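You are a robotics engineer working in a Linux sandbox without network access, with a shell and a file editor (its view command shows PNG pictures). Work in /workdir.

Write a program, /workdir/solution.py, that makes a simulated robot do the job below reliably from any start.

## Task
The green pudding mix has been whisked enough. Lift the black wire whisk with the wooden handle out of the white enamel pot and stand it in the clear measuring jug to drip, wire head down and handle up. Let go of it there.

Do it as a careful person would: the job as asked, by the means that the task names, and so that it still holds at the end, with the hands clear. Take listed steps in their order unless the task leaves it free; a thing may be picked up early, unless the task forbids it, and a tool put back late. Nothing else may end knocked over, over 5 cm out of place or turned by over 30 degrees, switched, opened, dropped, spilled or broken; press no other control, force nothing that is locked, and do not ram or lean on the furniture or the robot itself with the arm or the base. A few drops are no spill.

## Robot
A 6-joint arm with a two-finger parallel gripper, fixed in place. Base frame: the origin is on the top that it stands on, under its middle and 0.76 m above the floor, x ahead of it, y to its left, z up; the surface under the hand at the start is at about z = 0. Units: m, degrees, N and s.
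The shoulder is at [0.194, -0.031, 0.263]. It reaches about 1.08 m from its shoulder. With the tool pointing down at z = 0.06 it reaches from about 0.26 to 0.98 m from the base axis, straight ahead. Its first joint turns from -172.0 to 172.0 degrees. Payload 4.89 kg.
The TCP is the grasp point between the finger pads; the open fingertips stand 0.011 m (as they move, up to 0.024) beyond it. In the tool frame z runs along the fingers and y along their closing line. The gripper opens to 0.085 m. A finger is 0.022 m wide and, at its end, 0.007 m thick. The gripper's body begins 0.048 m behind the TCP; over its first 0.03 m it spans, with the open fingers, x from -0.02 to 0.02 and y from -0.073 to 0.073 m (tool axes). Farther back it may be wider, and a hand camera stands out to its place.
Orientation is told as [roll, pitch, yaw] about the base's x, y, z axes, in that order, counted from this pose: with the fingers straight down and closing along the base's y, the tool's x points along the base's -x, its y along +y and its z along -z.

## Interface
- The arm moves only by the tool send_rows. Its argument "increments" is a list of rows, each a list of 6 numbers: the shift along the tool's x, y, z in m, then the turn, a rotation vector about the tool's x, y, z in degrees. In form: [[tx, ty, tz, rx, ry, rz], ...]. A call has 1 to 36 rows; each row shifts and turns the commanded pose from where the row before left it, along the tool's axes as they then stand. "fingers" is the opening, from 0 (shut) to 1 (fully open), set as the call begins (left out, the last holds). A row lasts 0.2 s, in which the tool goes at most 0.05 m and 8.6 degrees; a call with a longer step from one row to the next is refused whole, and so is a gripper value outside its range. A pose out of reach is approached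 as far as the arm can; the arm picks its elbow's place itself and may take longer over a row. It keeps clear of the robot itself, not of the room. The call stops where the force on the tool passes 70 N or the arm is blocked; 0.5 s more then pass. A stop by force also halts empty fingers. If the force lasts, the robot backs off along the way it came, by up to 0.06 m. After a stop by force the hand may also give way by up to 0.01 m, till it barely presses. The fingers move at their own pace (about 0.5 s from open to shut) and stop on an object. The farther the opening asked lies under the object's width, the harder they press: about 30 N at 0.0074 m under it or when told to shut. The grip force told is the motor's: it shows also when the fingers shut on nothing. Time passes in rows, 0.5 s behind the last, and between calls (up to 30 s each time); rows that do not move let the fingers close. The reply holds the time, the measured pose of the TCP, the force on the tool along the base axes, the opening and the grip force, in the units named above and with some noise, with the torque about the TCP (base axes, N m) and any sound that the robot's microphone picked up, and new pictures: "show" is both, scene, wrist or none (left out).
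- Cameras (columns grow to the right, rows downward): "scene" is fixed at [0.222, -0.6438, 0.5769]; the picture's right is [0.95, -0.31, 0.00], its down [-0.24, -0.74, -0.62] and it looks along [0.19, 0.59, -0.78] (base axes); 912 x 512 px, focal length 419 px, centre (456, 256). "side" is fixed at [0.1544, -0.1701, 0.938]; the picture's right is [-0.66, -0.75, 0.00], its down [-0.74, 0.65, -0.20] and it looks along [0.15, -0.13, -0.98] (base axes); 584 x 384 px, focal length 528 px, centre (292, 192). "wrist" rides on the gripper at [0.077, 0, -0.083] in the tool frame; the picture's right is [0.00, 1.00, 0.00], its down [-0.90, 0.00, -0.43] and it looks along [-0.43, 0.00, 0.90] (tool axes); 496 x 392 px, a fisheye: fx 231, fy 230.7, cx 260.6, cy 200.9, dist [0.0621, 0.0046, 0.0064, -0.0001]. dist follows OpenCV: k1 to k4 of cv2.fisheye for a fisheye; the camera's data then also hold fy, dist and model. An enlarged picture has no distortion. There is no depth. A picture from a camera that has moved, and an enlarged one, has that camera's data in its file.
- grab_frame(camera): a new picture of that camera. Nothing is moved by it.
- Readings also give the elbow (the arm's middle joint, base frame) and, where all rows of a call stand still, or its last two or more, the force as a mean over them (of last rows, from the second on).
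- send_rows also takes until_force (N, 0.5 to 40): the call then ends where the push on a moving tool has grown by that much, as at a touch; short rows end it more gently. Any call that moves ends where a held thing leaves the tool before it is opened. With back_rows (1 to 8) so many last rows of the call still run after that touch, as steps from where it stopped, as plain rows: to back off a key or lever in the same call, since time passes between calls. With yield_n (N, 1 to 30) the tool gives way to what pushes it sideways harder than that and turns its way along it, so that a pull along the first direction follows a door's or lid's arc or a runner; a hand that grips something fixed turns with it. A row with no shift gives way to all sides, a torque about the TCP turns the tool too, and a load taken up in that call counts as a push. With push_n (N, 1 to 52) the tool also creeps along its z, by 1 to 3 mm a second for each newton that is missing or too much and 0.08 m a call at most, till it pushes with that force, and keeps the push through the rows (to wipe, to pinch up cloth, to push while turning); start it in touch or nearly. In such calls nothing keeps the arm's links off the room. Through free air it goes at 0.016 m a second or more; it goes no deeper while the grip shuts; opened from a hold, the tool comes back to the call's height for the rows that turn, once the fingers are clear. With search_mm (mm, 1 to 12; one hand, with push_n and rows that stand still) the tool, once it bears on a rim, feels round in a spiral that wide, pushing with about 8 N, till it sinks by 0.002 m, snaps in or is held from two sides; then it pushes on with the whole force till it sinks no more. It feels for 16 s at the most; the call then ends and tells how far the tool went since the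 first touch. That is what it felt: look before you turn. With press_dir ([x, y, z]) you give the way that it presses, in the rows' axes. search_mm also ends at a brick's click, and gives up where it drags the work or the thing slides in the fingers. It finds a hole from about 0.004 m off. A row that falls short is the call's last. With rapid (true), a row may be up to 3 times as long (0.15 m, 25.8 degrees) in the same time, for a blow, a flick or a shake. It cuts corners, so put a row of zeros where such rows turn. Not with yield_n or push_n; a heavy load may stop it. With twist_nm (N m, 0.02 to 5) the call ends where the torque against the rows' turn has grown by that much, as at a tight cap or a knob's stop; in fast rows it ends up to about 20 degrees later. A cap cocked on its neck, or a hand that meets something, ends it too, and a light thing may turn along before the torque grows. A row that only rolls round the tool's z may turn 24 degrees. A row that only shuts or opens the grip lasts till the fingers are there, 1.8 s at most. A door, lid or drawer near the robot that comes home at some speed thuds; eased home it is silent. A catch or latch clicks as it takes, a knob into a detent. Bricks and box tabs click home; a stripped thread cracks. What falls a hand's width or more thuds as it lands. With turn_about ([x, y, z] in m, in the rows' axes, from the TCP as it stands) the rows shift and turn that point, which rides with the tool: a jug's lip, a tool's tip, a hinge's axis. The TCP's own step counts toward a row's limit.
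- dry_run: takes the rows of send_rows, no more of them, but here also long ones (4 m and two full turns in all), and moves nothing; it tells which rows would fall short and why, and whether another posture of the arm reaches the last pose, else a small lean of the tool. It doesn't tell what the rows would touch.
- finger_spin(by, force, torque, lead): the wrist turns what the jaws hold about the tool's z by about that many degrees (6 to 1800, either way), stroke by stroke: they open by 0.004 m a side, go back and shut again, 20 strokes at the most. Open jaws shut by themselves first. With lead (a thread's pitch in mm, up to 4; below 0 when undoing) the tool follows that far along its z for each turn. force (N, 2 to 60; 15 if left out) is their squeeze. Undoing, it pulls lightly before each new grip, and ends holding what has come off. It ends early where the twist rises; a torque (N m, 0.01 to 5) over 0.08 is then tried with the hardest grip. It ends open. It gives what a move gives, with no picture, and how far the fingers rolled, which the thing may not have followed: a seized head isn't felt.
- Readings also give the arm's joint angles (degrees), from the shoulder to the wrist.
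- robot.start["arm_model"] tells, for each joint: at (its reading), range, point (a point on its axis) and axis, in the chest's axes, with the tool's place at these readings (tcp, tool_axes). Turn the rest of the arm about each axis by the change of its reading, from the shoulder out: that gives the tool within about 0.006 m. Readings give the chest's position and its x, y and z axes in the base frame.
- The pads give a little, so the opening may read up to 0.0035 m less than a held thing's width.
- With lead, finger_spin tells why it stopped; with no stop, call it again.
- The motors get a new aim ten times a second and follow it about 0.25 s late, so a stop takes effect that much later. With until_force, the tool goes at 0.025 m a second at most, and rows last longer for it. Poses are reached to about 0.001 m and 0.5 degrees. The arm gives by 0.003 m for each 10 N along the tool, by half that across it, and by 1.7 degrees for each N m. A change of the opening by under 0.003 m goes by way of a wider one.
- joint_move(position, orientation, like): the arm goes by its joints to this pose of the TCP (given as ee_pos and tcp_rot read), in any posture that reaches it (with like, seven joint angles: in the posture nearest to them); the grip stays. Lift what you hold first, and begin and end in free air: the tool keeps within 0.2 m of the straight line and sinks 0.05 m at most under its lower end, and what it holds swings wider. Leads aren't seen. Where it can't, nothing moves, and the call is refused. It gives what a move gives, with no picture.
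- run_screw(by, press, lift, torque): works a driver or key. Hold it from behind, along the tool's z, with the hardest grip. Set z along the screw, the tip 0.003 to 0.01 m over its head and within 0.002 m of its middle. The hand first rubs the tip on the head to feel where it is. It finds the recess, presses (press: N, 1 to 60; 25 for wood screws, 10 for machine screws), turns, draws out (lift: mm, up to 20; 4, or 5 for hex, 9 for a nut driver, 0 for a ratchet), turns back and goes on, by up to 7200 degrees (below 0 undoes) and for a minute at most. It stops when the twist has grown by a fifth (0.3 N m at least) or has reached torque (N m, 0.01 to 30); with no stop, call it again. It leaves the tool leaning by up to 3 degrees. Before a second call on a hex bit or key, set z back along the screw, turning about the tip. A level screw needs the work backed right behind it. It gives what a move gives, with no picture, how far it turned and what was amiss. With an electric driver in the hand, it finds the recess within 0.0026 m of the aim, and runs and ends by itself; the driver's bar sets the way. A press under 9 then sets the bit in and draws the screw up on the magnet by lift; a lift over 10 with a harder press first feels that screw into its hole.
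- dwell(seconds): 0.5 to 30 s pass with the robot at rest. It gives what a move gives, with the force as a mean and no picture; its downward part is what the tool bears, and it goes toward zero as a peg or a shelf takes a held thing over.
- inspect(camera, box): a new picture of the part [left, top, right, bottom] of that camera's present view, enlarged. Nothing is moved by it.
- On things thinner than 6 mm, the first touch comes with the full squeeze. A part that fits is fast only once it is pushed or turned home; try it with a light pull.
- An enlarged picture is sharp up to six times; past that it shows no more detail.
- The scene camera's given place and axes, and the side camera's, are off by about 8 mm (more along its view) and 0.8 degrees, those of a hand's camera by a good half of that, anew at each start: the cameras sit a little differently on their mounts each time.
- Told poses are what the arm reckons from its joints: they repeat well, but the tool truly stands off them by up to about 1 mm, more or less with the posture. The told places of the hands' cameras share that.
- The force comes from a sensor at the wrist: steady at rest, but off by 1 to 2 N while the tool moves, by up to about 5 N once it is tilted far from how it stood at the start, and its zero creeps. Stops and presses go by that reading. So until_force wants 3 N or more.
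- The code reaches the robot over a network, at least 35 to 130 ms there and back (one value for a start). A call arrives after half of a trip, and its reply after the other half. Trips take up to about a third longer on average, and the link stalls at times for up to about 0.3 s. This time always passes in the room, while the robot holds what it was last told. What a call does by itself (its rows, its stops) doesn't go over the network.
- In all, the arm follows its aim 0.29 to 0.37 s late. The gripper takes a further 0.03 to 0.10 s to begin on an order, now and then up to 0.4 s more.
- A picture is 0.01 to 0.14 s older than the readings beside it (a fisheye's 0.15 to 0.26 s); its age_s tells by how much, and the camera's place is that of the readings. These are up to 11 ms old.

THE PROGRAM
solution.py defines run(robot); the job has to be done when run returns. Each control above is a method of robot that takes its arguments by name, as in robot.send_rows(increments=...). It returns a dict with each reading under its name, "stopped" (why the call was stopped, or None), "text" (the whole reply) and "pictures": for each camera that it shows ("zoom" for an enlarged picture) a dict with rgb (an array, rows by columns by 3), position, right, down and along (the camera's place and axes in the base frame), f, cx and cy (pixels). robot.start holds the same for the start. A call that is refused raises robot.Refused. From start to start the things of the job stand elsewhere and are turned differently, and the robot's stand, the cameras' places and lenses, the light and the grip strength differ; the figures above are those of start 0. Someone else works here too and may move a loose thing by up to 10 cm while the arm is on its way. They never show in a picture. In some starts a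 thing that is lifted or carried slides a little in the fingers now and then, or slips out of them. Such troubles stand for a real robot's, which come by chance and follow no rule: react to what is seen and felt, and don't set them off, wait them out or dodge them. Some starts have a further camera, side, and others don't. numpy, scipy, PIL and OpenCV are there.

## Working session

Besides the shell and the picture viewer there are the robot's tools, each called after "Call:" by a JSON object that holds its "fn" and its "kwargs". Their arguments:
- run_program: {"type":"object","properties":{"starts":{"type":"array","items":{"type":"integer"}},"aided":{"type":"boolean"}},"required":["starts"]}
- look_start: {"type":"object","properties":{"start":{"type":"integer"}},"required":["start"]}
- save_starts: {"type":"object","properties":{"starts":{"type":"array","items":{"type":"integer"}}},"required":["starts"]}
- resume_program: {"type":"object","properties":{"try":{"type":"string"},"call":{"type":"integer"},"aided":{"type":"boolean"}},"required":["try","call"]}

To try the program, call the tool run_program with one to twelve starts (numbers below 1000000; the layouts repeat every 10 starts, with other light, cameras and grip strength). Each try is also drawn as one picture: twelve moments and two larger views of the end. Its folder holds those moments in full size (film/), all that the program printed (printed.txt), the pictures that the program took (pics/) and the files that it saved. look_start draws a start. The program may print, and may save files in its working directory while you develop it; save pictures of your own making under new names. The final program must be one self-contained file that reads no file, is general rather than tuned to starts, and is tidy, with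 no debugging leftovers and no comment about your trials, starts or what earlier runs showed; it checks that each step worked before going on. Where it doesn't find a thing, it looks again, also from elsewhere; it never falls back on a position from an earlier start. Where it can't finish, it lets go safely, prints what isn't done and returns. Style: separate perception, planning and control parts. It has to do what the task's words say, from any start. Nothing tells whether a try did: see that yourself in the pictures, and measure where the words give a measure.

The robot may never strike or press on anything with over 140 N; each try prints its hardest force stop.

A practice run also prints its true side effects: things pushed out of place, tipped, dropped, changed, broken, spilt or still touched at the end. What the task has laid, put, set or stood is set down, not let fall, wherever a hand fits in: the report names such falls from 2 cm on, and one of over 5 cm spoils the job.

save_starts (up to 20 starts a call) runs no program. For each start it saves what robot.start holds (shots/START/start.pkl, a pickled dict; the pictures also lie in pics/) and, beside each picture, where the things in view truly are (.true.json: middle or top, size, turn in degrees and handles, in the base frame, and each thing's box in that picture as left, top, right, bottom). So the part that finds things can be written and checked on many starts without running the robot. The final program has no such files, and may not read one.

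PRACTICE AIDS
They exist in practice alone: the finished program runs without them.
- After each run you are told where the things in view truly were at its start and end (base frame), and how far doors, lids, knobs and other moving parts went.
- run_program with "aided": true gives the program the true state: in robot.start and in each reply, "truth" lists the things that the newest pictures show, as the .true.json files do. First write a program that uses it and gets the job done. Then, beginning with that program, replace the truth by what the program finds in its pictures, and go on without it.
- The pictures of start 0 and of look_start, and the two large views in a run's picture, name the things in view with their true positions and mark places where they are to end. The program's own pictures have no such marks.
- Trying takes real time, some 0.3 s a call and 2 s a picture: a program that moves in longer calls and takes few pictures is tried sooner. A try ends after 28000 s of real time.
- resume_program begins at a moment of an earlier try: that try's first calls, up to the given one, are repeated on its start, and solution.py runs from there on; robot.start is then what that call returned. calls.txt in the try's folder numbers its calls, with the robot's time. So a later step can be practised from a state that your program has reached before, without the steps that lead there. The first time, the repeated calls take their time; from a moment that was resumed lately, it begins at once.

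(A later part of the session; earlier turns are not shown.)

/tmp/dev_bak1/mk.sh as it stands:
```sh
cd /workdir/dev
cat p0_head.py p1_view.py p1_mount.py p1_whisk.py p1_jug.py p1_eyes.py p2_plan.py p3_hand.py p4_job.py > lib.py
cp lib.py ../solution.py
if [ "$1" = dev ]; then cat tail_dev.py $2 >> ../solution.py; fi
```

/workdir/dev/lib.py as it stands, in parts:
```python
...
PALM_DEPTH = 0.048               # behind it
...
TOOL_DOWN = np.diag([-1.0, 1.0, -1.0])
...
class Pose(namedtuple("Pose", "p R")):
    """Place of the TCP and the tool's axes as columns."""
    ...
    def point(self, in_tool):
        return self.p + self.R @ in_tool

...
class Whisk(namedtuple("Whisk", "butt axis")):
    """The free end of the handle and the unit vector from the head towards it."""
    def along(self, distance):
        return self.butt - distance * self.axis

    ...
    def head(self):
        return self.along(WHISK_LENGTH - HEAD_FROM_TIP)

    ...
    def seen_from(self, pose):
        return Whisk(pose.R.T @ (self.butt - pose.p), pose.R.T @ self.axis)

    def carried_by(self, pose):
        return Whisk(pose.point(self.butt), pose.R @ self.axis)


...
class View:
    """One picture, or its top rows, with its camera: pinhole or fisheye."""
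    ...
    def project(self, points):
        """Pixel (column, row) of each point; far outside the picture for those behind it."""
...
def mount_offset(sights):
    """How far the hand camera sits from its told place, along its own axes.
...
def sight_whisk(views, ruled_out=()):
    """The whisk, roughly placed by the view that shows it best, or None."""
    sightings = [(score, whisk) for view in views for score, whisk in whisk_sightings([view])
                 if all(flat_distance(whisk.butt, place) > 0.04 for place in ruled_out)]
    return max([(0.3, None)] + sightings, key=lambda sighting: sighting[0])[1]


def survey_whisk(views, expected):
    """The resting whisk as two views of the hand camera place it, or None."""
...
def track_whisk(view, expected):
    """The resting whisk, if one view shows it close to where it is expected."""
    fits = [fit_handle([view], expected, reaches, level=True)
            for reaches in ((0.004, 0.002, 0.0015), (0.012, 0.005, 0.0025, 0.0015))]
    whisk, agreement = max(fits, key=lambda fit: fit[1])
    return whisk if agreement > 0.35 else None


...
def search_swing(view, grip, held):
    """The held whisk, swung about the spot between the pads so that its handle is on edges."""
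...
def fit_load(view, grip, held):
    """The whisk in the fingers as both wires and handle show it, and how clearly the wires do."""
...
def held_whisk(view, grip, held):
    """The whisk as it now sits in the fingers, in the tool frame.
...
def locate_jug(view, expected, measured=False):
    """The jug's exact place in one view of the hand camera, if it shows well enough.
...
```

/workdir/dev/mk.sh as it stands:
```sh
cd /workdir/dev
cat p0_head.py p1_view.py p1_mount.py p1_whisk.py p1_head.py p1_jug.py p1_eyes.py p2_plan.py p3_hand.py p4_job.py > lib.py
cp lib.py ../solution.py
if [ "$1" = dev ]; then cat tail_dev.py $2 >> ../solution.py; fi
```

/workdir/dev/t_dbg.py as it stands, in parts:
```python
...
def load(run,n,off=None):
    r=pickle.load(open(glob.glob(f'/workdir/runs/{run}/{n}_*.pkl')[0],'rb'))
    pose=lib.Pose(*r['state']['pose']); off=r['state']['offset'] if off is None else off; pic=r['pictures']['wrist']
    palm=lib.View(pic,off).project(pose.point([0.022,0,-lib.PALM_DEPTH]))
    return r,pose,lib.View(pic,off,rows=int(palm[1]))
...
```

Call:
{"fn": "run_program", "kwargs": {"starts": [203710,314821,425932,537043,648154,759265,860376,971487,182598,293609,704814,815927]}}

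```text
start 203710: the program ran to its end; ended at 92 s after 54 calls; force stops 0; side effects: none; picture: runs/030_start203710/film.png
truly, at the start (base frame, m): whisk middle [0.326, -0.075, 0.083], turned -112.0 degrees; jug top [0.242, -0.437, 0.004], turned -94.0 degrees; orange pudding cup middle [0.576, -0.294, 0.023], turned -73.0 degrees; yellow pudding cup middle [0.572, -0.2, 0.023], turned -90.0 degrees; red pudding cup middle [0.572, -0.388, 0.023], turned -56.0 degrees; lid middle [0.6, -0.085, 0.087], turned -78.0 degrees; measuring jug middle [0.241, -0.452, 0.073], turned -94.0 degrees; pandan essence bottle middle [0.6, -0.085, 0.045], turned -78.0 degrees; white pudding cup middle [0.672, -0.314, 0.023], turned -22.0 degrees; blue pudding cup middle [0.676, -0.22, 0.023], turned -39.0 degrees; enamel pot middle [0.33, -0.001, 0.046], turned -90.0 degrees; agar box flap middle [0.706, -0.09, 0.092], turned to 110.0 degrees (shut 0.0, open 150.0); purple pudding cup middle [0.676, -0.408, 0.023], turned -5.0 degrees; empty agar box middle [0.685, -0.09, 0.038], turned -90.0 degrees; long life milk carton middle [0.67, -0.545, 0.102], turned -90.0 degrees; agar box flap middle [0.565, 0.06, 0.075], turned to -0.0 degrees (shut 0.0, open 150.0)
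truly, at the end (base frame, m): whisk middle [0.207, -0.454, 0.141], turned -152.0 degrees; jug top [0.242, -0.437, 0.004], turned -94.0 degrees; measuring jug middle [0.241, -0.451, 0.073], turned -94.0 degrees
truly, parts that move: agar box flap turns from 0 (shut) to 150 (open) degrees: 110 at the start, 110 to 110 on the way, 110 at the end; agar box flap turns from 0 (shut) to 150 (open) degrees: -0 at the start, -0 to -0 on the way, -0 at the end; agar box flap turns from 0 (shut) to 150 (open) degrees: -0 at the start, -0 to -0 on the way, -0 at the end; dial turns from 0 (shut) to 355 (open) degrees: 0 at the start, 0 to 0 on the way, 0 at the end; kitchen scale tare button slides from 0 (shut) to 2 (open) mm: -0 at the start, -0 to -0 on the way, -0 at the end
Done: the whisk stands in the jug, head down, and the hand is clear.

start 314821: the program ran to its end; ended at 91 s after 54 calls; force stops 0; side effects: none; picture: runs/030_start314821/film.png
truly, at the start (base frame, m): whisk middle [0.532, 0.246, 0.083], turned -157.0 degrees; jug top [0.281, 0.285, 0.004], turned -135.0 degrees; measuring jug middle [0.27, 0.275, 0.073], turned -135.0 degrees; spoon middle [0.475, 0.444, 0.009], turned -132.0 degrees; enamel pot middle [0.588, 0.295, 0.046], turned -135.0 degrees
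truly, at the end (base frame, m): whisk middle [0.264, 0.251, 0.139], turned -117.0 degrees; jug top [0.281, 0.285, 0.004], turned -135.0 degrees; measuring jug middle [0.271, 0.275, 0.073], turned -135.0 degrees
Done: the whisk stands in the jug, head down, and the hand is clear.

start 425932: the program ran to its end; ended at 93 s after 54 calls; force stops 0; side effects: none; picture: runs/030_start425932/film.png
truly, at the start (base frame, m): whisk middle [0.517, 0.261, 0.083], turned -157.0 degrees; jug top [0.265, 0.301, 0.004], turned -135.0 degrees; measuring jug middle [0.255, 0.29, 0.073], turned -135.0 degrees; spoon middle [0.46, 0.46, 0.009], turned -132.0 degrees; enamel pot middle [0.572, 0.311, 0.046], turned -135.0 degrees
truly, at the end (base frame, m): whisk middle [0.266, 0.262, 0.138], turned -90.0 degrees; jug top [0.265, 0.301, 0.004], turned -135.0 degrees; measuring jug middle [0.255, 0.29, 0.073], turned -135.0 degrees
Done: the whisk stands in the jug, head down, and the hand is clear.

start 537043: the program ran to its end; ended at 89 s after 54 calls; force stops 0; side effects: none; picture: runs/030_start537043/film.png
truly, at the start (base frame, m): whisk middle [0.448, 0.013, 0.083], turned -67.0 degrees; jug top [0.577, -0.215, 0.004], turned -131.0 degrees; measuring jug middle [0.567, -0.226, 0.073], turned -131.0 degrees; kitchen scale tare button middle [0.668, -0.45, 0.019], slid to -0.0 (shut 0.0, open 0.002); kitchen scale middle [0.689, -0.35, 0.009], turned -45.0 degrees; lid middle [0.849, -0.205, 0.194], turned -70.0 degrees; coconut milk bottle middle [0.849, -0.205, 0.099], turned -70.0 degrees
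truly, at the end (base frame, m): whisk middle [0.582, -0.254, 0.139], turned -87.0 degrees; jug top [0.577, -0.215, 0.004], turned -131.0 degrees; measuring jug middle [0.568, -0.226, 0.073], turned -131.0 degrees; lid middle [0.849, -0.205, 0.194], turned -70.0 degrees
truly, parts that move: kitchen scale tare button slides from 0 (shut) to 2 (open) mm: -0 at the start, -0 to -0 on the way, -0 at the end; dial turns from 0 (shut) to 355 (open) degrees: 0 at the start, 0 to 0 on the way, 0 at the end
Done: the whisk stands in the jug, head down, and the hand is clear.

start 648154: the program ran to its end; ended at 106 s after 64 calls; force stops 0; side effects: none; picture: runs/030_start648154/film.png
truly, at the start (base frame, m): whisk middle [0.199, -0.579, 0.083], turned 113.0 degrees; jug top [0.079, -0.286, 0.004], turned -8.0 degrees; spoon middle [0.397, -0.522, 0.009], turned 138.0 degrees; measuring jug middle [0.094, -0.288, 0.073], turned -8.0 degrees; enamel pot middle [0.248, -0.634, 0.046], turned 135.0 degrees
truly, at the end (base frame, m): whisk middle [0.093, -0.257, 0.134], turned 36.0 degrees; jug top [0.064, -0.282, 0.004], turned -20.0 degrees; measuring jug middle [0.078, -0.287, 0.073], turned -20.0 degrees
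truly, parts that move: agar box flap turns from 0 (shut) to 150 (open) degrees: -0 at the start, -0 to -0 on the way, -0 at the end; kitchen scale tare button slides from 0 (shut) to 2 (open) mm: -0 at the start, -0 to -0 on the way, -0 at the end
Done: the whisk stands in the jug, head down, and the hand is clear.

start 759265: the program ran to its end; ended at 98 s after 54 calls; force stops 0; side effects: none; picture: runs/030_start759265/film.png
truly, at the start (base frame, m): whisk middle [0.234, -0.695, 0.083], turned 113.0 degrees; jug top [0.129, -0.337, 0.004], turned -130.0 degrees; spoon middle [0.433, -0.638, 0.009], turned 138.0 degrees; measuring jug middle [0.12, -0.348, 0.073], turned -130.0 degrees; enamel pot middle [0.284, -0.75, 0.046], turned 135.0 degrees
truly, at the end (base frame, m): whisk middle [0.096, -0.319, 0.14], turned 152.0 degrees; jug top [0.13, -0.337, 0.004], turned -130.0 degrees; measuring jug middle [0.12, -0.349, 0.073], turned -130.0 degrees
truly, parts that move: agar box flap turns from 0 (shut) to 150 (open) degrees: -0 at the start, -0 to -0 on the way, -0 at the end; kitchen scale tare button slides from 0 (shut) to 2 (open) mm: -0 at the start, -0 to -0 on the way, -0 at the end
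Done: the whisk stands in the jug, head down, and the hand is clear.

start 860376: the program ran to its end; ended at 93 s after 54 calls; force stops 0; side effects: none; picture: runs/030_start860376/film.png
truly, at the start (base frame, m): whisk middle [0.672, 0.211, 0.083], turned -157.0 degrees; jug top [0.43, 0.007, 0.004], turned 145.0 degrees; spoon middle [0.614, 0.41, 0.009], turned -132.0 degrees; enamel pot middle [0.727, 0.26, 0.046], turned -135.0 degrees
truly, at the end (base frame, m): whisk middle [0.394, -0.005, 0.141], turned -164.0 degrees; jug top [0.431, 0.007, 0.004], turned 145.0 degrees; measuring jug middle [0.419, 0.015, 0.073], turned 145.0 degrees
truly, parts that move: dial turns from 0 (shut) to 355 (open) degrees: 0 at the start, 0 to 0 on the way, 0 at the end; agar box flap turns from 0 (shut) to 150 (open) degrees: -0 at the start, -0 to -0 on the way, -0 at the end; agar box flap turns from 0 (shut) to 150 (open) degrees: -0 at the start, -0 to -0 on the way, -0 at the end; agar box flap turns from 0 (shut) to 150 (open) degrees: 110 at the start, 110 to 110 on the way, 110 at the end
Done: the whisk stands in the jug, head down, and the hand is clear.

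start 971487: the program ran to its end; ended at 95 s after 55 calls; force stops 0; side effects: none; picture: runs/030_start971487/film.png
truly, at the start (base frame, m): whisk middle [0.219, -0.559, 0.083], turned 113.0 degrees; jug top [0.141, -0.285, 0.004], turned -131.0 degrees; measuring jug middle [0.131, -0.296, 0.073], turned -131.0 degrees; spoon middle [0.417, -0.502, 0.009], turned 138.0 degrees
truly, at the end (base frame, m): whisk middle [0.103, -0.276, 0.141], turned 163.0 degrees; jug top [0.141, -0.285, 0.004], turned -131.0 degrees; measuring jug middle [0.131, -0.296, 0.073], turned -131.0 degrees
Done: the whisk stands in the jug, head down, and the hand is clear.

start 182598: the program ran to its end; ended at 90 s after 54 calls; force stops 0; side effects: none; picture: runs/030_start182598/film.png
truly, at the start (base frame, m): whisk middle [0.499, 0.279, 0.083], turned -157.0 degrees; jug top [0.296, 0.133, 0.004], turned -126.0 degrees; orange pudding cup middle [0.694, -0.12, 0.023], turned -118.0 degrees; red pudding cup middle [0.625, -0.184, 0.023], turned -101.0 degrees; measuring jug middle [0.287, 0.121, 0.073], turned -126.0 degrees; yellow pudding cup middle [0.758, -0.051, 0.023], turned -135.0 degrees; lid middle [0.859, 0.011, 0.087], turned -123.0 degrees; lid middle [0.583, -0.364, 0.201], turned -135.0 degrees; enamel pot middle [0.554, 0.328, 0.046], turned -135.0 degrees; pandan essence bottle middle [0.859, 0.011, 0.045], turned -123.0 degrees; white pudding cup middle [0.748, -0.202, 0.023], turned -67.0 degrees; blue pudding cup middle [0.817, -0.138, 0.023], turned -84.0 degrees; purple pudding cup middle [0.685, -0.271, 0.023], turned -50.0 degrees; long life milk carton middle [0.583, -0.364, 0.102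], turned -135.0 degrees; dial middle [0.435, -0.322, 0.048], turned to 0.0 degrees (shut 0.0, open 355.0); agar box flap middle [0.931, -0.068, 0.092], turned to 110.0 degrees (shut 0.0, open 150.0)
truly, at the end (base frame, m): whisk middle [0.277, 0.101, 0.136], turned -122.0 degrees; jug top [0.296, 0.134, 0.004], turned -126.0 degrees; measuring jug middle [0.287, 0.122, 0.073], turned -126.0 degrees
truly, parts that move: dial turns from 0 (shut) to 355 (open) degrees: 0 at the start, 0 to 0 on the way, 0 at the end; agar box flap turns from 0 (shut) to 150 (open) degrees: 110 at the start, 110 to 110 on the way, 110 at the end
Done: the whisk stands in the jug, head down, and the hand is clear.

start 293609: the program ran to its end; ended at 95 s after 54 calls; force stops 0; side effects: none; picture: runs/030_start293609/film.png
truly, at the start (base frame, m): whisk middle [0.15, 0.383, 0.083], turned -22.0 degrees; jug top [0.52, 0.192, 0.004], turned -119.0 degrees; lid middle [0.085, 0.6, 0.087], turned 12.0 degrees; yellow pudding cup middle [0.2, 0.572, 0.023], turned 0.0 degrees; orange pudding cup middle [0.294, 0.576, 0.023], turned 17.0 degrees; blue pudding cup middle [0.22, 0.676, 0.023], turned 51.0 degrees; agar box flap middle [0.09, 0.706, 0.092], turned to 110.0 degrees (shut 0.0, open 150.0); white pudding cup middle [0.314, 0.672, 0.023], turned 68.0 degrees; pandan essence bottle middle [0.085, 0.6, 0.045], turned 12.0 degrees; red pudding cup middle [0.388, 0.572, 0.023], turned 34.0 degrees; empty agar box middle [0.09, 0.685, 0.038], turned 0.0 degrees; purple pudding cup middle [0.408, 0.676, 0.023], turned 85.0 degrees; lid middle [0.0, 0.685, 0.064], turned 0.0 degrees; enamel pot middle [0.076, 0.387, 0.046], turned 0.0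 degrees; salt jar middle [0.0, 0.685, 0.034], turned 0.0 degrees; agar box flap middle [-0.06, 0.565, 0.075], turned to -0.0 degrees (shut 0.0, open 150.0)
truly, at the end (base frame, m): whisk middle [0.555, 0.176, 0.136], turned -24.0 degrees; jug top [0.52, 0.192, 0.004], turned -119.0 degrees; measuring jug middle [0.513, 0.179, 0.073], turned -119.0 degrees
truly, parts that move: agar box flap turns from 0 (shut) to 150 (open) degrees: 110 at the start, 110 to 110 on the way, 110 at the end; agar box flap turns from 0 (shut) to 150 (open) degrees: -0 at the start, -0 to -0 on the way, -0 at the end; agar box flap turns from 0 (shut) to 150 (open) degrees: 110 at the start, -0 to 110 on the way, -0 at the end; kitchen scale tare button slides from 0 (shut) to 2 (open) mm: -0 at the start, -0 to -0 on the way, -0 at the end; dial turns from 0 (shut) to 355 (open) degrees: 0 at the start, 0 to 0 on the way, 0 at the end
Done: the whisk stands in the jug, head down, and the hand is clear.

start 704814: the program ran to its end; ended at 106 s after 58 calls; force stops 0; side effects: none; picture: runs/030_start704814/film.png
truly, at the start (base frame, m): whisk middle [0.199, -0.579, 0.083], turned 113.0 degrees; jug top [0.079, -0.286, 0.004], turned -8.0 degrees; spoon middle [0.397, -0.522, 0.009], turned 138.0 degrees; enamel pot middle [0.248, -0.634, 0.046], turned 135.0 degrees; measuring jug middle [0.094, -0.288, 0.073], turned -8.0 degrees
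truly, at the end (base frame, m): whisk middle [0.078, -0.248, 0.14], turned 93.0 degrees; jug top [0.079, -0.286, 0.004], turned -8.0 degrees; measuring jug middle [0.094, -0.288, 0.073], turned -8.0 degrees
Done: the whisk stands in the jug, head down, and the hand is clear.

start 815927: the program ran to its end; ended at 93 s after 56 calls; force stops 0; side effects: none; picture: runs/030_start815927/film.png
truly, at the start (base frame, m): whisk middle [0.219, -0.559, 0.083], turned 113.0 degrees; jug top [0.141, -0.285, 0.004], turned -131.0 degrees; spoon middle [0.417, -0.502, 0.009], turned 138.0 degrees; enamel pot middle [0.268, -0.615, 0.046], turned 135.0 degrees; measuring jug middle [0.131, -0.296, 0.073], turned -131.0 degrees
truly, at the end (base frame, m): whisk middle [0.103, -0.277, 0.141], turned 166.0 degrees; jug top [0.141, -0.285, 0.004], turned -131.0 degrees; measuring jug middle [0.131, -0.296, 0.073], turned -131.0 degrees
truly, parts that move: kitchen scale tare button slides from 0 (shut) to 2 (open) mm: -0 at the start, -0 to -0 on the way, -0 at the end
Done: the whisk stands in the jug, head down, and the hand is clear.
```

View /workdir/runs/030_start648154/film.png

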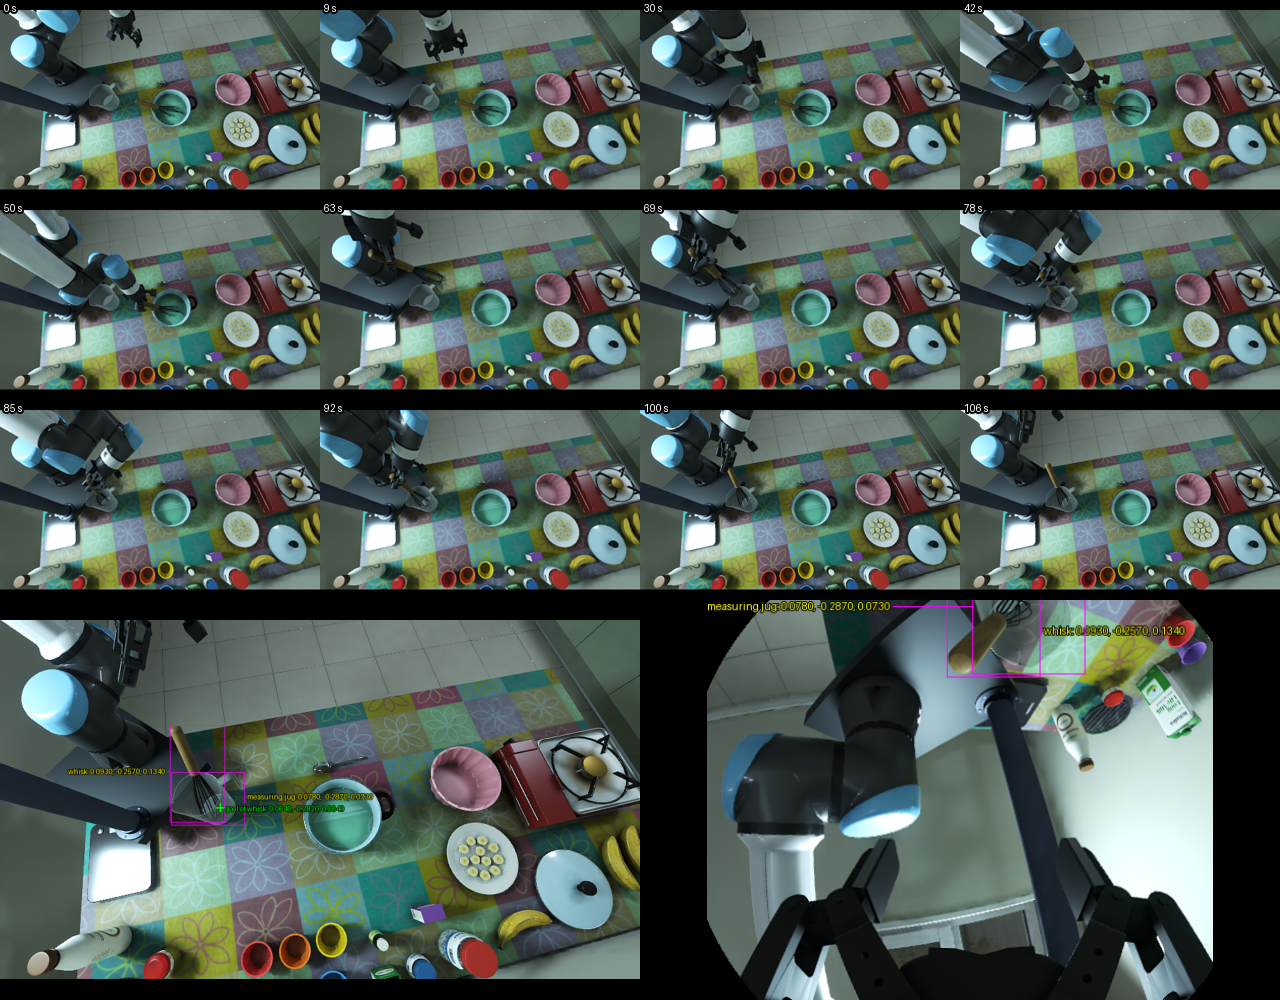

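```bash
cd /workdir; cut -c1-200 runs/030_start648154/calls.txt; ls runs/030_start648154/pics | grep png
```

```text
1 2.0 s send_rows
2 3.1 s dwell
3 3.2 s grab_frame
4 3.5 s grab_frame
5 3.6 s grab_frame
6 9.3 s send_rows
7 14.4 s send_rows
8 15.5 s dwell
9 15.5 s grab_frame
10 18.0 s send_rows
11 19.1 s dwell
12 19.1 s grab_frame
13 30.4 s send_rows
14 31.5 s dwell
15 31.6 s grab_frame
16 36.6 s send_rows
17 41.3 s send_rows
18 42.3 s dwell
19 42.4 s grab_frame
20 42.8 s grab_frame
21 43.0 s grab_frame
22 44.9 s send_rows
23 46.8 s send_rows
24 50.3 s send_rows
25 51.3 s dwell
26 51.4 s grab_frame
27 52.5 s send_rows
28 54.0 s send_rows
29 58.1 s send_rows
30 59.2 s dwell
31 59.3 s grab_frame
32 63.2 s send_rows
33 64.2 s dwell
34 64.3 s grab_frame
35 67.8 s send_rows
36 68.8 s dwell
37 68.9 s grab_frame
38 69.5 s grab_frame
39 69.6 s grab_frame
40 72.0 s send_rows
41 77.9 s send_rows
42 79.0 s dwell
43 79.0 s grab_frame
44 79.7 s grab_frame
45 79.8 s grab_frame
46 81.7 s send_rows
47 84.3 s send_rows
48 85.4 s dwell
49 85.5 s grab_frame
50 86.1 s grab_frame
51 86.2 s grab_frame
52 88.2 s send_rows
53 92.3 s send_rows
54 93.8 s send_rows
55 95.4 s send_rows
56 98.7 s send_rows
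57 99.8 s dwell
58 99.8 s grab_frame
59 100.0 s grab_frame
60 100.1 s grab_frame
61 102.3 s send_rows
62 103.4 s dwell
63 103.5 s grab_frame
64 106.3 s send_rows
000_scene.png
000_side.png
000_wrist.png
003_wrist.png
004_scene.png
005_side.png
011_wrist.png
014_wrist.png
018_wrist.png
024_wrist.png
025_scene.png
026_side.png
032_wrist.png
038_wrist.png
042_wrist.png
046_wrist.png
047_scene.png
048_side.png
053_wrist.png
054_scene.png
055_side.png
060_wrist.png
061_scene.png
062_side.png
071_wrist.png
072_scene.png
073_side.png
076_wrist.png
```

```bash
cd /workdir; cp solution.py dev/final1.py; sh dev/mk.sh dev
```

```text
(no output)
```

Call:
{"fn": "run_program", "kwargs": {"starts": [648154], "aided": true}}

```text
start 648154: the program ran to its end; ended at 104 s after 56 calls; force stops 0; side effects: none; picture: runs/031_start648154/film.png
truly, at the start (base frame, m): whisk middle [0.199, -0.579, 0.083], turned 113.0 degrees; jug top [0.079, -0.286, 0.004], turned -8.0 degrees; spoon middle [0.397, -0.522, 0.009], turned 138.0 degrees; measuring jug middle [0.094, -0.288, 0.073], turned -8.0 degrees; enamel pot middle [0.248, -0.634, 0.046], turned 135.0 degrees
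truly, at the end (base frame, m): whisk middle [0.067, -0.249, 0.136], turned 109.0 degrees; jug top [0.079, -0.286, 0.004], turned -8.0 degrees; measuring jug middle [0.094, -0.288, 0.073], turned -8.0 degrees
truly, parts that move: kitchen scale tare button slides from 0 (shut) to 2 (open) mm: -0 at the start, -0 to -0 on the way, -0 at the end
Done: the whisk stands in the jug, head down, and the hand is clear.
```

```bash
cd /workdir/runs/030_start648154/pics; cat 042_wrist.json | head -30; python3 - <<'E'
import cv2,numpy as np,json
def ld(n): return cv2.imread(n+'.png')
rows=[]
w=[cv2.resize(np.clip(ld(n+'_wrist')*1.4,0,255).astype(np.uint8),(380,300)) for n in ('018','032','038','042','046','053','060','071','076','024')]
rows=[np.hstack(w[:5]),np.hstack(w[5:])]
s=[cv2.resize(np.clip(ld(n+'_scene')[150:380,190:420]*1.6,0,255).astype(np.uint8),(316,316)) for n in ('004','025','047','054','061','072')]
rows.append(np.pad(np.hstack(s),((0,0),(0,4),(0,0))))
cv2.imwrite('/workdir/dev/v.png',np.vstack(rows))
E
```

```text
{"position": [0.1872, -0.3496, 0.4665], "right": [-0.5018, -0.865, 0.0081], "down": [-0.5569, 0.3302, 0.7621], "along": [-0.6618, 0.3779, -0.6474], "f": 231.0, "cx": 260.6, "cy": 200.9, "fy": 230.7, "dist": [0.0621, 0.0046, 0.0064, -0.0001], "model": "fisheye", "age_s": 0.227}
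```

View /workdir/dev/v.png

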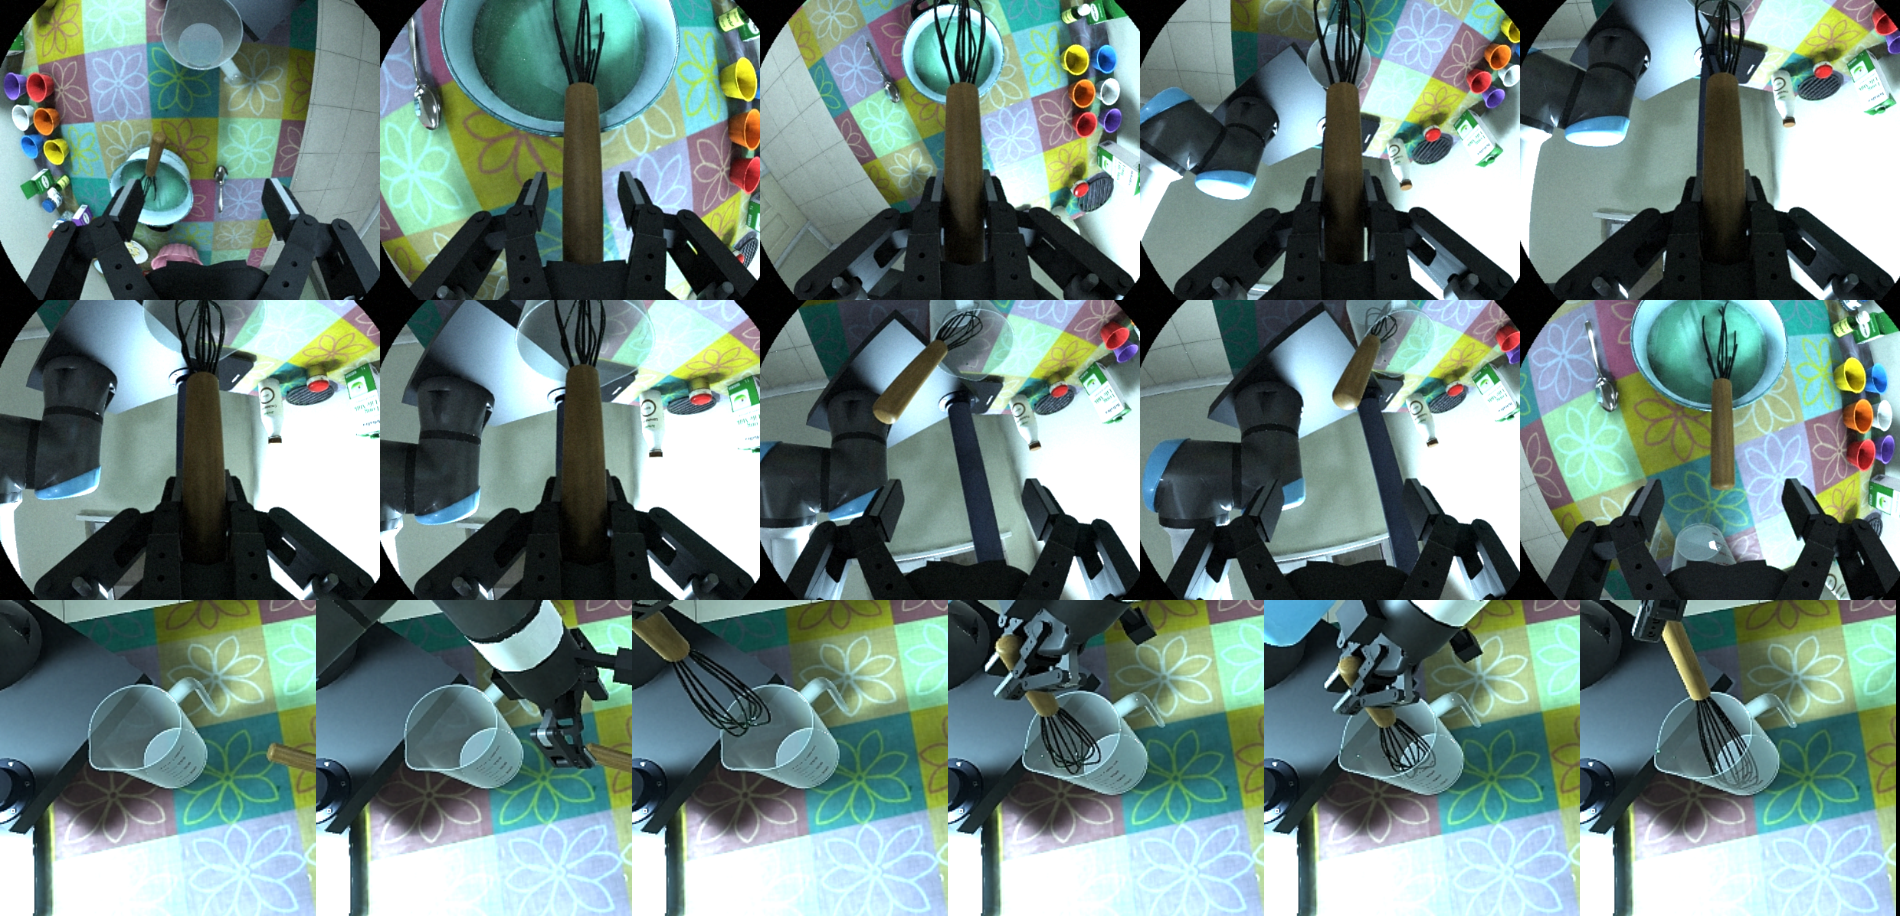

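```bash
cd /workdir/dev; cat > t_re.py <<'E'
import json,cv2,numpy as np,lib,sys
from lib import *
d='/workdir/runs/030_start648154/pics/'
def pic(n):
    j=json.load(open(d+n+'.json')); j={k:(np.array(v) if isinstance(v,list) else v) for k,v in j.items()}
    j['rgb']=cv2.imread(d+n+'.png')[...,::-1]; return j
import pickle
st=pickle.load(open('/workdir/runs/031_start648154/00_start.pkl','rb'))
R0=Rotation.from_euler('xyz',st['tcp_rot'],degrees=True).as_matrix()@TOOL_DOWN; w0=st['pictures']['wrist']
A=R0.T@np.array([w0['right'],w0['down'],w0['along']]).T; C=R0.T@(w0['position']-np.array(st['ee_pos']))
def pose(j):
    R=Rotation.from_matrix(np.array([j['right'],j['down'],j['along']]).T@np.linalg.inv(A)).as_matrix(); return Pose(j['position']-R@C,R)
off=mount_offset([(View(pic(n)),pose(pic(n))) for n in ('003_wrist','011_wrist','014_wrist')])
def vw(n):
    j=pic(n); p=pose(j); palm=View(j,off).project(p.point([0.022,0,-PALM_DEPTH])); return View(j,off,rows=int(palm[1])),p
if __name__=='__main__':
    print(off)
    w=sight_whisk([vw('003_wrist')[0],View(pic('004_scene')),View(pic('005_side'))])
    w=survey_whisk([vw('011_wrist')[0],vw('014_wrist')[0]],w)
    jug=locate_jug(vw('018_wrist')[0],np.array([.08,-.29,0])); print('jug',jug)
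    w=track_whisk(vw('024_wrist')[0],w); v,p=vw('032_wrist'); w=track_whisk(v,w); held=w.seen_from(p); print(held.slant,held.butt)
    for n in ('038','042','046','053','060'):
        v,p=vw(n+'_wrist'); rough=search_swing(v,p,held); f,c=fit_load(v,p,rough); f=f.seen_from(p)
        was=held.carried_by(p)
        held=held_whisk(v,p,held); x=held.carried_by(p)
        print(n,'tcp',p.p.round(3),'rough %.0f fit %.1f clar %.2f -> %.1f'%(rough.slant,f.slant,c,held.slant),held.butt.round(3),'head',x.head.round(3),'elev %.1f'%x.elevation,'before',was.head.round(3),'jug',locate_jug(v,jug,True))
E
python3 t_re.py; grep -E 'held_whisk|fit_load|jug' ../runs/031_start648154/dev.log | grep -v move | cut -c1-170
```

```text
[-0.003   0.0027  0.0006]
jug [ 0.0765 -0.2855  0.    ]
49.59814691317053 [-0.03275964 -0.00103572 -0.02946952]
038 tcp [ 0.172 -0.517  0.389] rough 51 fit 48.0 clar 0.18 -> 48.0 [-0.03  -0.    -0.032] head [ 0.233 -0.658  0.257] elev 41.7 before [ 0.233 -0.66   0.259] jug None
042 tcp [ 0.097 -0.297  0.422] rough 48 fit 48.3 clar 0.17 -> 48.3 [-0.031 -0.    -0.032] head [ 0.171 -0.341  0.238] elev 65.8 before [ 0.17  -0.34   0.238] jug [ 0.083 -0.287  0.   ]
046 tcp [ 0.078 -0.285  0.431] rough 57 fit 48.1 clar 0.06 -> 57.0 [-0.035 -0.    -0.026] head [ 0.107 -0.301  0.23 ] elev 81.3 before [ 0.081 -0.286  0.228] jug None
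053 tcp [ 0.078 -0.286  0.307] rough 57 fit 49.7 clar 0.07 -> 57.0 [-0.035 -0.    -0.026] head [ 0.081 -0.287  0.104] elev 89.8 before [ 0.081 -0.287  0.104] jug None
060 tcp [ 0.078 -0.286  0.268] rough 63 fit 46.6 clar 0.18 -> 46.6 [-0.016 -0.001 -0.033] head [ 0.056 -0.273  0.056] elev 79.8 before [ 0.081 -0.288  0.064] jug None
05 sight_jug 1.8s ([0.079, -0.287], [-0.1, -1.4])
06 locate_jug 0.1s ([0.077, -0.287], [-1.6, -0.9])
07 locate_jug 0.1s None
09 sight_jug 0.1s ([0.078, -0.286], [-1.1, -0.4])
11 fit_load 0.4s clarity 0.18
11 held_whisk 0.4s ([-21.8, -0.4, -31.2], 'slant 39.7', 'tip', [171.2, -1.8, 201.1], ('elev 50.2', [1.6, 0.4, -1.3]))
12 fit_load 0.5s clarity 0.16
12 held_whisk 0.5s ([-17.8, -0.5, -32.3], 'slant 35.5', 'tip', [157.5, -1.6, 213.5], ('elev 74.3', [0.6, 1.7, -2.1]))
12 locate_jug 0.1s ([0.082, -0.284], [2.9, 1.6])
13 fit_load 0.4s clarity 0.16
13 held_whisk 0.4s ([-17.9, -0.4, -32.6], 'slant 35.5', 'tip', [157.4, -1.6, 213.3], ('elev 89.9', [-0.1, 3.1, -2.3]))
13 locate_jug 0.1s ([0.08, -0.284], [1.4, 2.1])
14 fit_load 0.3s clarity 0.19
14 held_whisk 0.4s ([-9.1, -0.4, -34.4], 'slant 33.6', 'tip', [158.2, -1.3, 217.0], ('elev 88.0', [-0.5, 2.0, -1.7]))
14 locate_jug 0.1s ([0.08, -0.286], [1.4, 0.1])
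15 fit_load 0.4s clarity 0.20
15 held_whisk 0.6s ([-8.7, -0.4, -35.1], 'slant 33.5', 'tip', [157.9, -1.2, 216.8], ('elev 89.8', [-0.1, 2.1, -1.2]))
15 locate_jug 0.1s ([0.08, -0.286], [1.4, 0.1])
16 locate_jug 0.1s ([0.08, -0.286], [1.4, 0.1])
PRINT Done: the whisk stands in the jug, head down, and the hand is clear.
```

```bash
cd /workdir/dev; cat > t_hv3.py <<'E'
import pickle,sys,os,glob
import lib,t_re
from lib import *
from t_st import vw
def collect():
    F=[]
    for pre in ('016','017','018','022','023','027','028','029','031'):
        for r in sorted(glob.glob('/workdir/runs/'+pre+'*')):
            for f in sorted(glob.glob(r+'/*wrist.pkl'),key=lambda f:int(f.split('/')[-1].split('_')[0])):
                d=pickle.load(open(f,'rb')); st=d.get('state')
                if not st or not st['held'] or 'whisk' not in d['seen']: continue
                pose=Pose(*st['pose']); held=Whisk(*st['held'])
                F.append((pre+'_'+r[-4:]+'_'+f.split('/')[-1][:2],f,pose,held,pose.R.T@(d['known']['whisk']['centre']-pose.p)))
    return F
if __name__=='__main__':
    F=collect(); print(len(F)); k=int(sys.argv[1]); out=[]
    for name,f,pose,held,true in F[k::2]:
        v=vw(pickle.load(open(f,'rb')))
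        rough=search_swing(v,pose,held)
        fits=[fit_load(v,pose,g) for g in (held,rough)]
        out.append((name,f,tuple(pose),tuple(held),true,tuple(rough),[(tuple(w.seen_from(pose)),c) for w,c in fits]))
    pickle.dump(out,open(f'/tmp/hv{k}.pkl','wb'))
E
(python3 t_hv3.py 0 & python3 t_hv3.py 1; wait); python3 - <<'E'
import lib,t_re,numpy as np
from lib import *
held=Whisk(np.array([-0.031,0,-0.032]),-np.array([np.sin(np.radians(48.3)),0,np.cos(np.radians(48.3))]))
for n in ('046','053','060'):
    v,p=t_re.vw(n+'_wrist'); f,c=fit_load(v,p,held); f=f.seen_from(p); print(n,'%.1f %.2f'%(f.slant,c),f.butt.round(3))
    if c>.1: held=f
E
```

```text
405
405
046 43.8 0.14 [-0.018 -0.    -0.032]
053 44.2 0.17 [-0.018 -0.    -0.033]
060 46.3 0.18 [-0.016 -0.001 -0.035]
```

```bash
cd /workdir/dev; cat > t_hv4.py <<'E'
import pickle,numpy as np
from lib import *
D=sorted(pickle.load(open('/tmp/hv0.pkl','rb'))+pickle.load(open('/tmp/hv1.pkl','rb')),key=lambda d:d[0])
def err(w,true):
    e=true-w.along(.153); a=e@w.axis; return 1e3*np.linalg.norm(e-a*w.axis),1e3*a
def policy(held,rough,fits,mode,thr,c0=.1):
    order={'rough':[1],'first':[0,1],'best':sorted((0,1),key=lambda i:-fits[i][1])}[mode]
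    for i in order:
        if fits[i][1]>c0: return Whisk(*fits[i][0])
    return rough if abs(rough.slant-held.slant)>thr else held
for mode,thr in (('rough',6),('first',6),('first',20),('best',20),('best',14)):
    E=np.array([err(policy(Whisk(*h),Whisk(*r),fits,mode,thr),t)[0] for n,f,p,h,t,r,fits in D])
    nom=np.array([Whisk(*d[3]).slant<55 for d in D])
    print(mode,thr,'nominal n',nom.sum(),np.percentile(E[nom],[50,95,99,100]).round(1),'steep',np.percentile(E[~nom],[50,90,100]).round(1))
print()
for n,f,p,h,t,r,fits in D:
    h,r=Whisk(*h),Whisk(*r); w=policy(h,r,fits,'best',20)
    if err(w,t)[0]>7 or (max(fits[0][1],fits[1][1])<.1 and (err(h,t)[0]>7 or abs(r.slant-h.slant)>6)):
        print(n,'prior %.0f (%.0f,%.0f)'%(h.slant,*err(h,t)),'rough %.0f (%.0f)'%(r.slant,err(r,t)[0]),*['fit %.0f %.2f (%.0f)'%(Whisk(*x).slant,c,err(Whisk(*x),t)[0]) for x,c in fits])
print('slides',[(n,round(1e3*np.linalg.norm(policy(Whisk(*h),Whisk(*r),fits,'best',20).butt-h[0]))) for n,f,p,h,t,r,fits in D if err(Whisk(*h),t)[0]>6 or abs(err(Whisk(*h),t)[1])>7])
E
python3 t_hv4.py
```

```text
rough 6 nominal n 357 [ 2.1  4.2  9.3 23.9] steep [ 4.2 20.1 36.5]
first 6 nominal n 357 [ 2.1  4.1  9.1 23.9] steep [ 4.  19.7 36.4]
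first 20 nominal n 357 [ 2.1  4.2 16.3 29.6] steep [ 4.1 19.7 36.4]
best 20 nominal n 357 [ 2.1  4.1 16.3 29.6] steep [ 4.3 19.7 36.4]
best 14 nominal n 357 [ 2.1  4.1 16.3 29.6] steep [ 4.3 19.7 36.4]

027_1006_37 prior 56 (2,4) rough 57 (3) fit 49 0.10 (10) fit 49 0.11 (10)
027_1006_38 prior 49 (10,23) rough 51 (7) fit 48 0.09 (12) fit 48 0.09 (12)
027_1006_41 prior 49 (10,23) rough 51 (6) fit 48 0.10 (9) fit 47 0.09 (12)
027_1008_10 prior 48 (30,30) rough 60 (3) fit 46 0.07 (30) fit 52 0.09 (20)
027_1008_13 prior 48 (29,29) rough 57 (9) fit 48 0.10 (30) fit 54 0.09 (18)
027_1008_22 prior 56 (10,5) rough 60 (3) fit 51 0.09 (14) fit 56 0.06 (10)
027_1008_23 prior 49 (24,16) rough 51 (21) fit 46 0.07 (30) fit 46 0.07 (29)
027_1008_26 prior 49 (24,17) rough 54 (15) fit 55 0.06 (18) fit 51 0.08 (21)
028_1110_24 prior 105 (18,7) rough 105 (18) fit 100 0.04 (12) fit 100 0.04 (12)
028_1110_25 prior 105 (21,6) rough 105 (21) fit 97 0.05 (11) fit 97 0.07 (11)
028_1121_18 prior 105 (20,17) rough 108 (22) fit 99 0.05 (15) fit 103 0.05 (17)
028_1121_19 prior 105 (20,16) rough 105 (20) fit 94 0.06 (11) fit 98 0.08 (14)
028_1121_28 prior 105 (21,-0) rough 111 (27) fit 102 0.04 (17) fit 104 0.04 (18)
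028_1121_29 prior 105 (21,0) rough 111 (27) fit 101 0.04 (16) fit 103 0.05 (19)
028_1132_21 prior 99 (36,11) rough 99 (36) fit 101 0.03 (39) fit 101 0.03 (39)
028_t415_21 prior 95 (7,6) rough 93 (4) fit 87 0.04 (5) fit 97 0.03 (11)
028_t415_22 prior 95 (8,6) rough 87 (4) fit 100 0.01 (16) fit 95 0.04 (7)
slides [('016_art7_16', 0), ('016_art7_20', 2), ('016_rt18_15', 1), ('016_rt18_16', 2), ('016_rt19_72', 5), ('018_t208_26', 14), ('018_t363_35', 1), ('018_t363_36', 3), ('018_t415_39', 1), ('018_t456_31', 4), ('022_t655_23', 2), ('022_t745_13', 1), ('022_t745_16', 2), ('022_t754_21', 1), ('023_t854_13', 6), ('023_t887_11', 0), ('023_t887_13', 2), ('023_t898_11', 1), ('027_1006_38', 0), ('027_1006_41', 2), ('027_1008_10', 0), ('027_1008_13', 0), ('027_1008_22', 0), ('027_1008_23', 0), ('027_1008_26', 0), ('028_1110_24', 0), ('028_1110_25', 0), ('028_1110_36', 4), ('028_1121_18', 0), ('028_1121_19', 0), ('028_1121_28', 0), ('028_1121_29', 0), ('028_1132_21', 0), ('028_t415_21', 0), ('028_t415_22', 0), ('029_1302_11', 1), ('029_1302_13', 0), ('029_1305_13', 6), ('031_8154_12', 4)]
```

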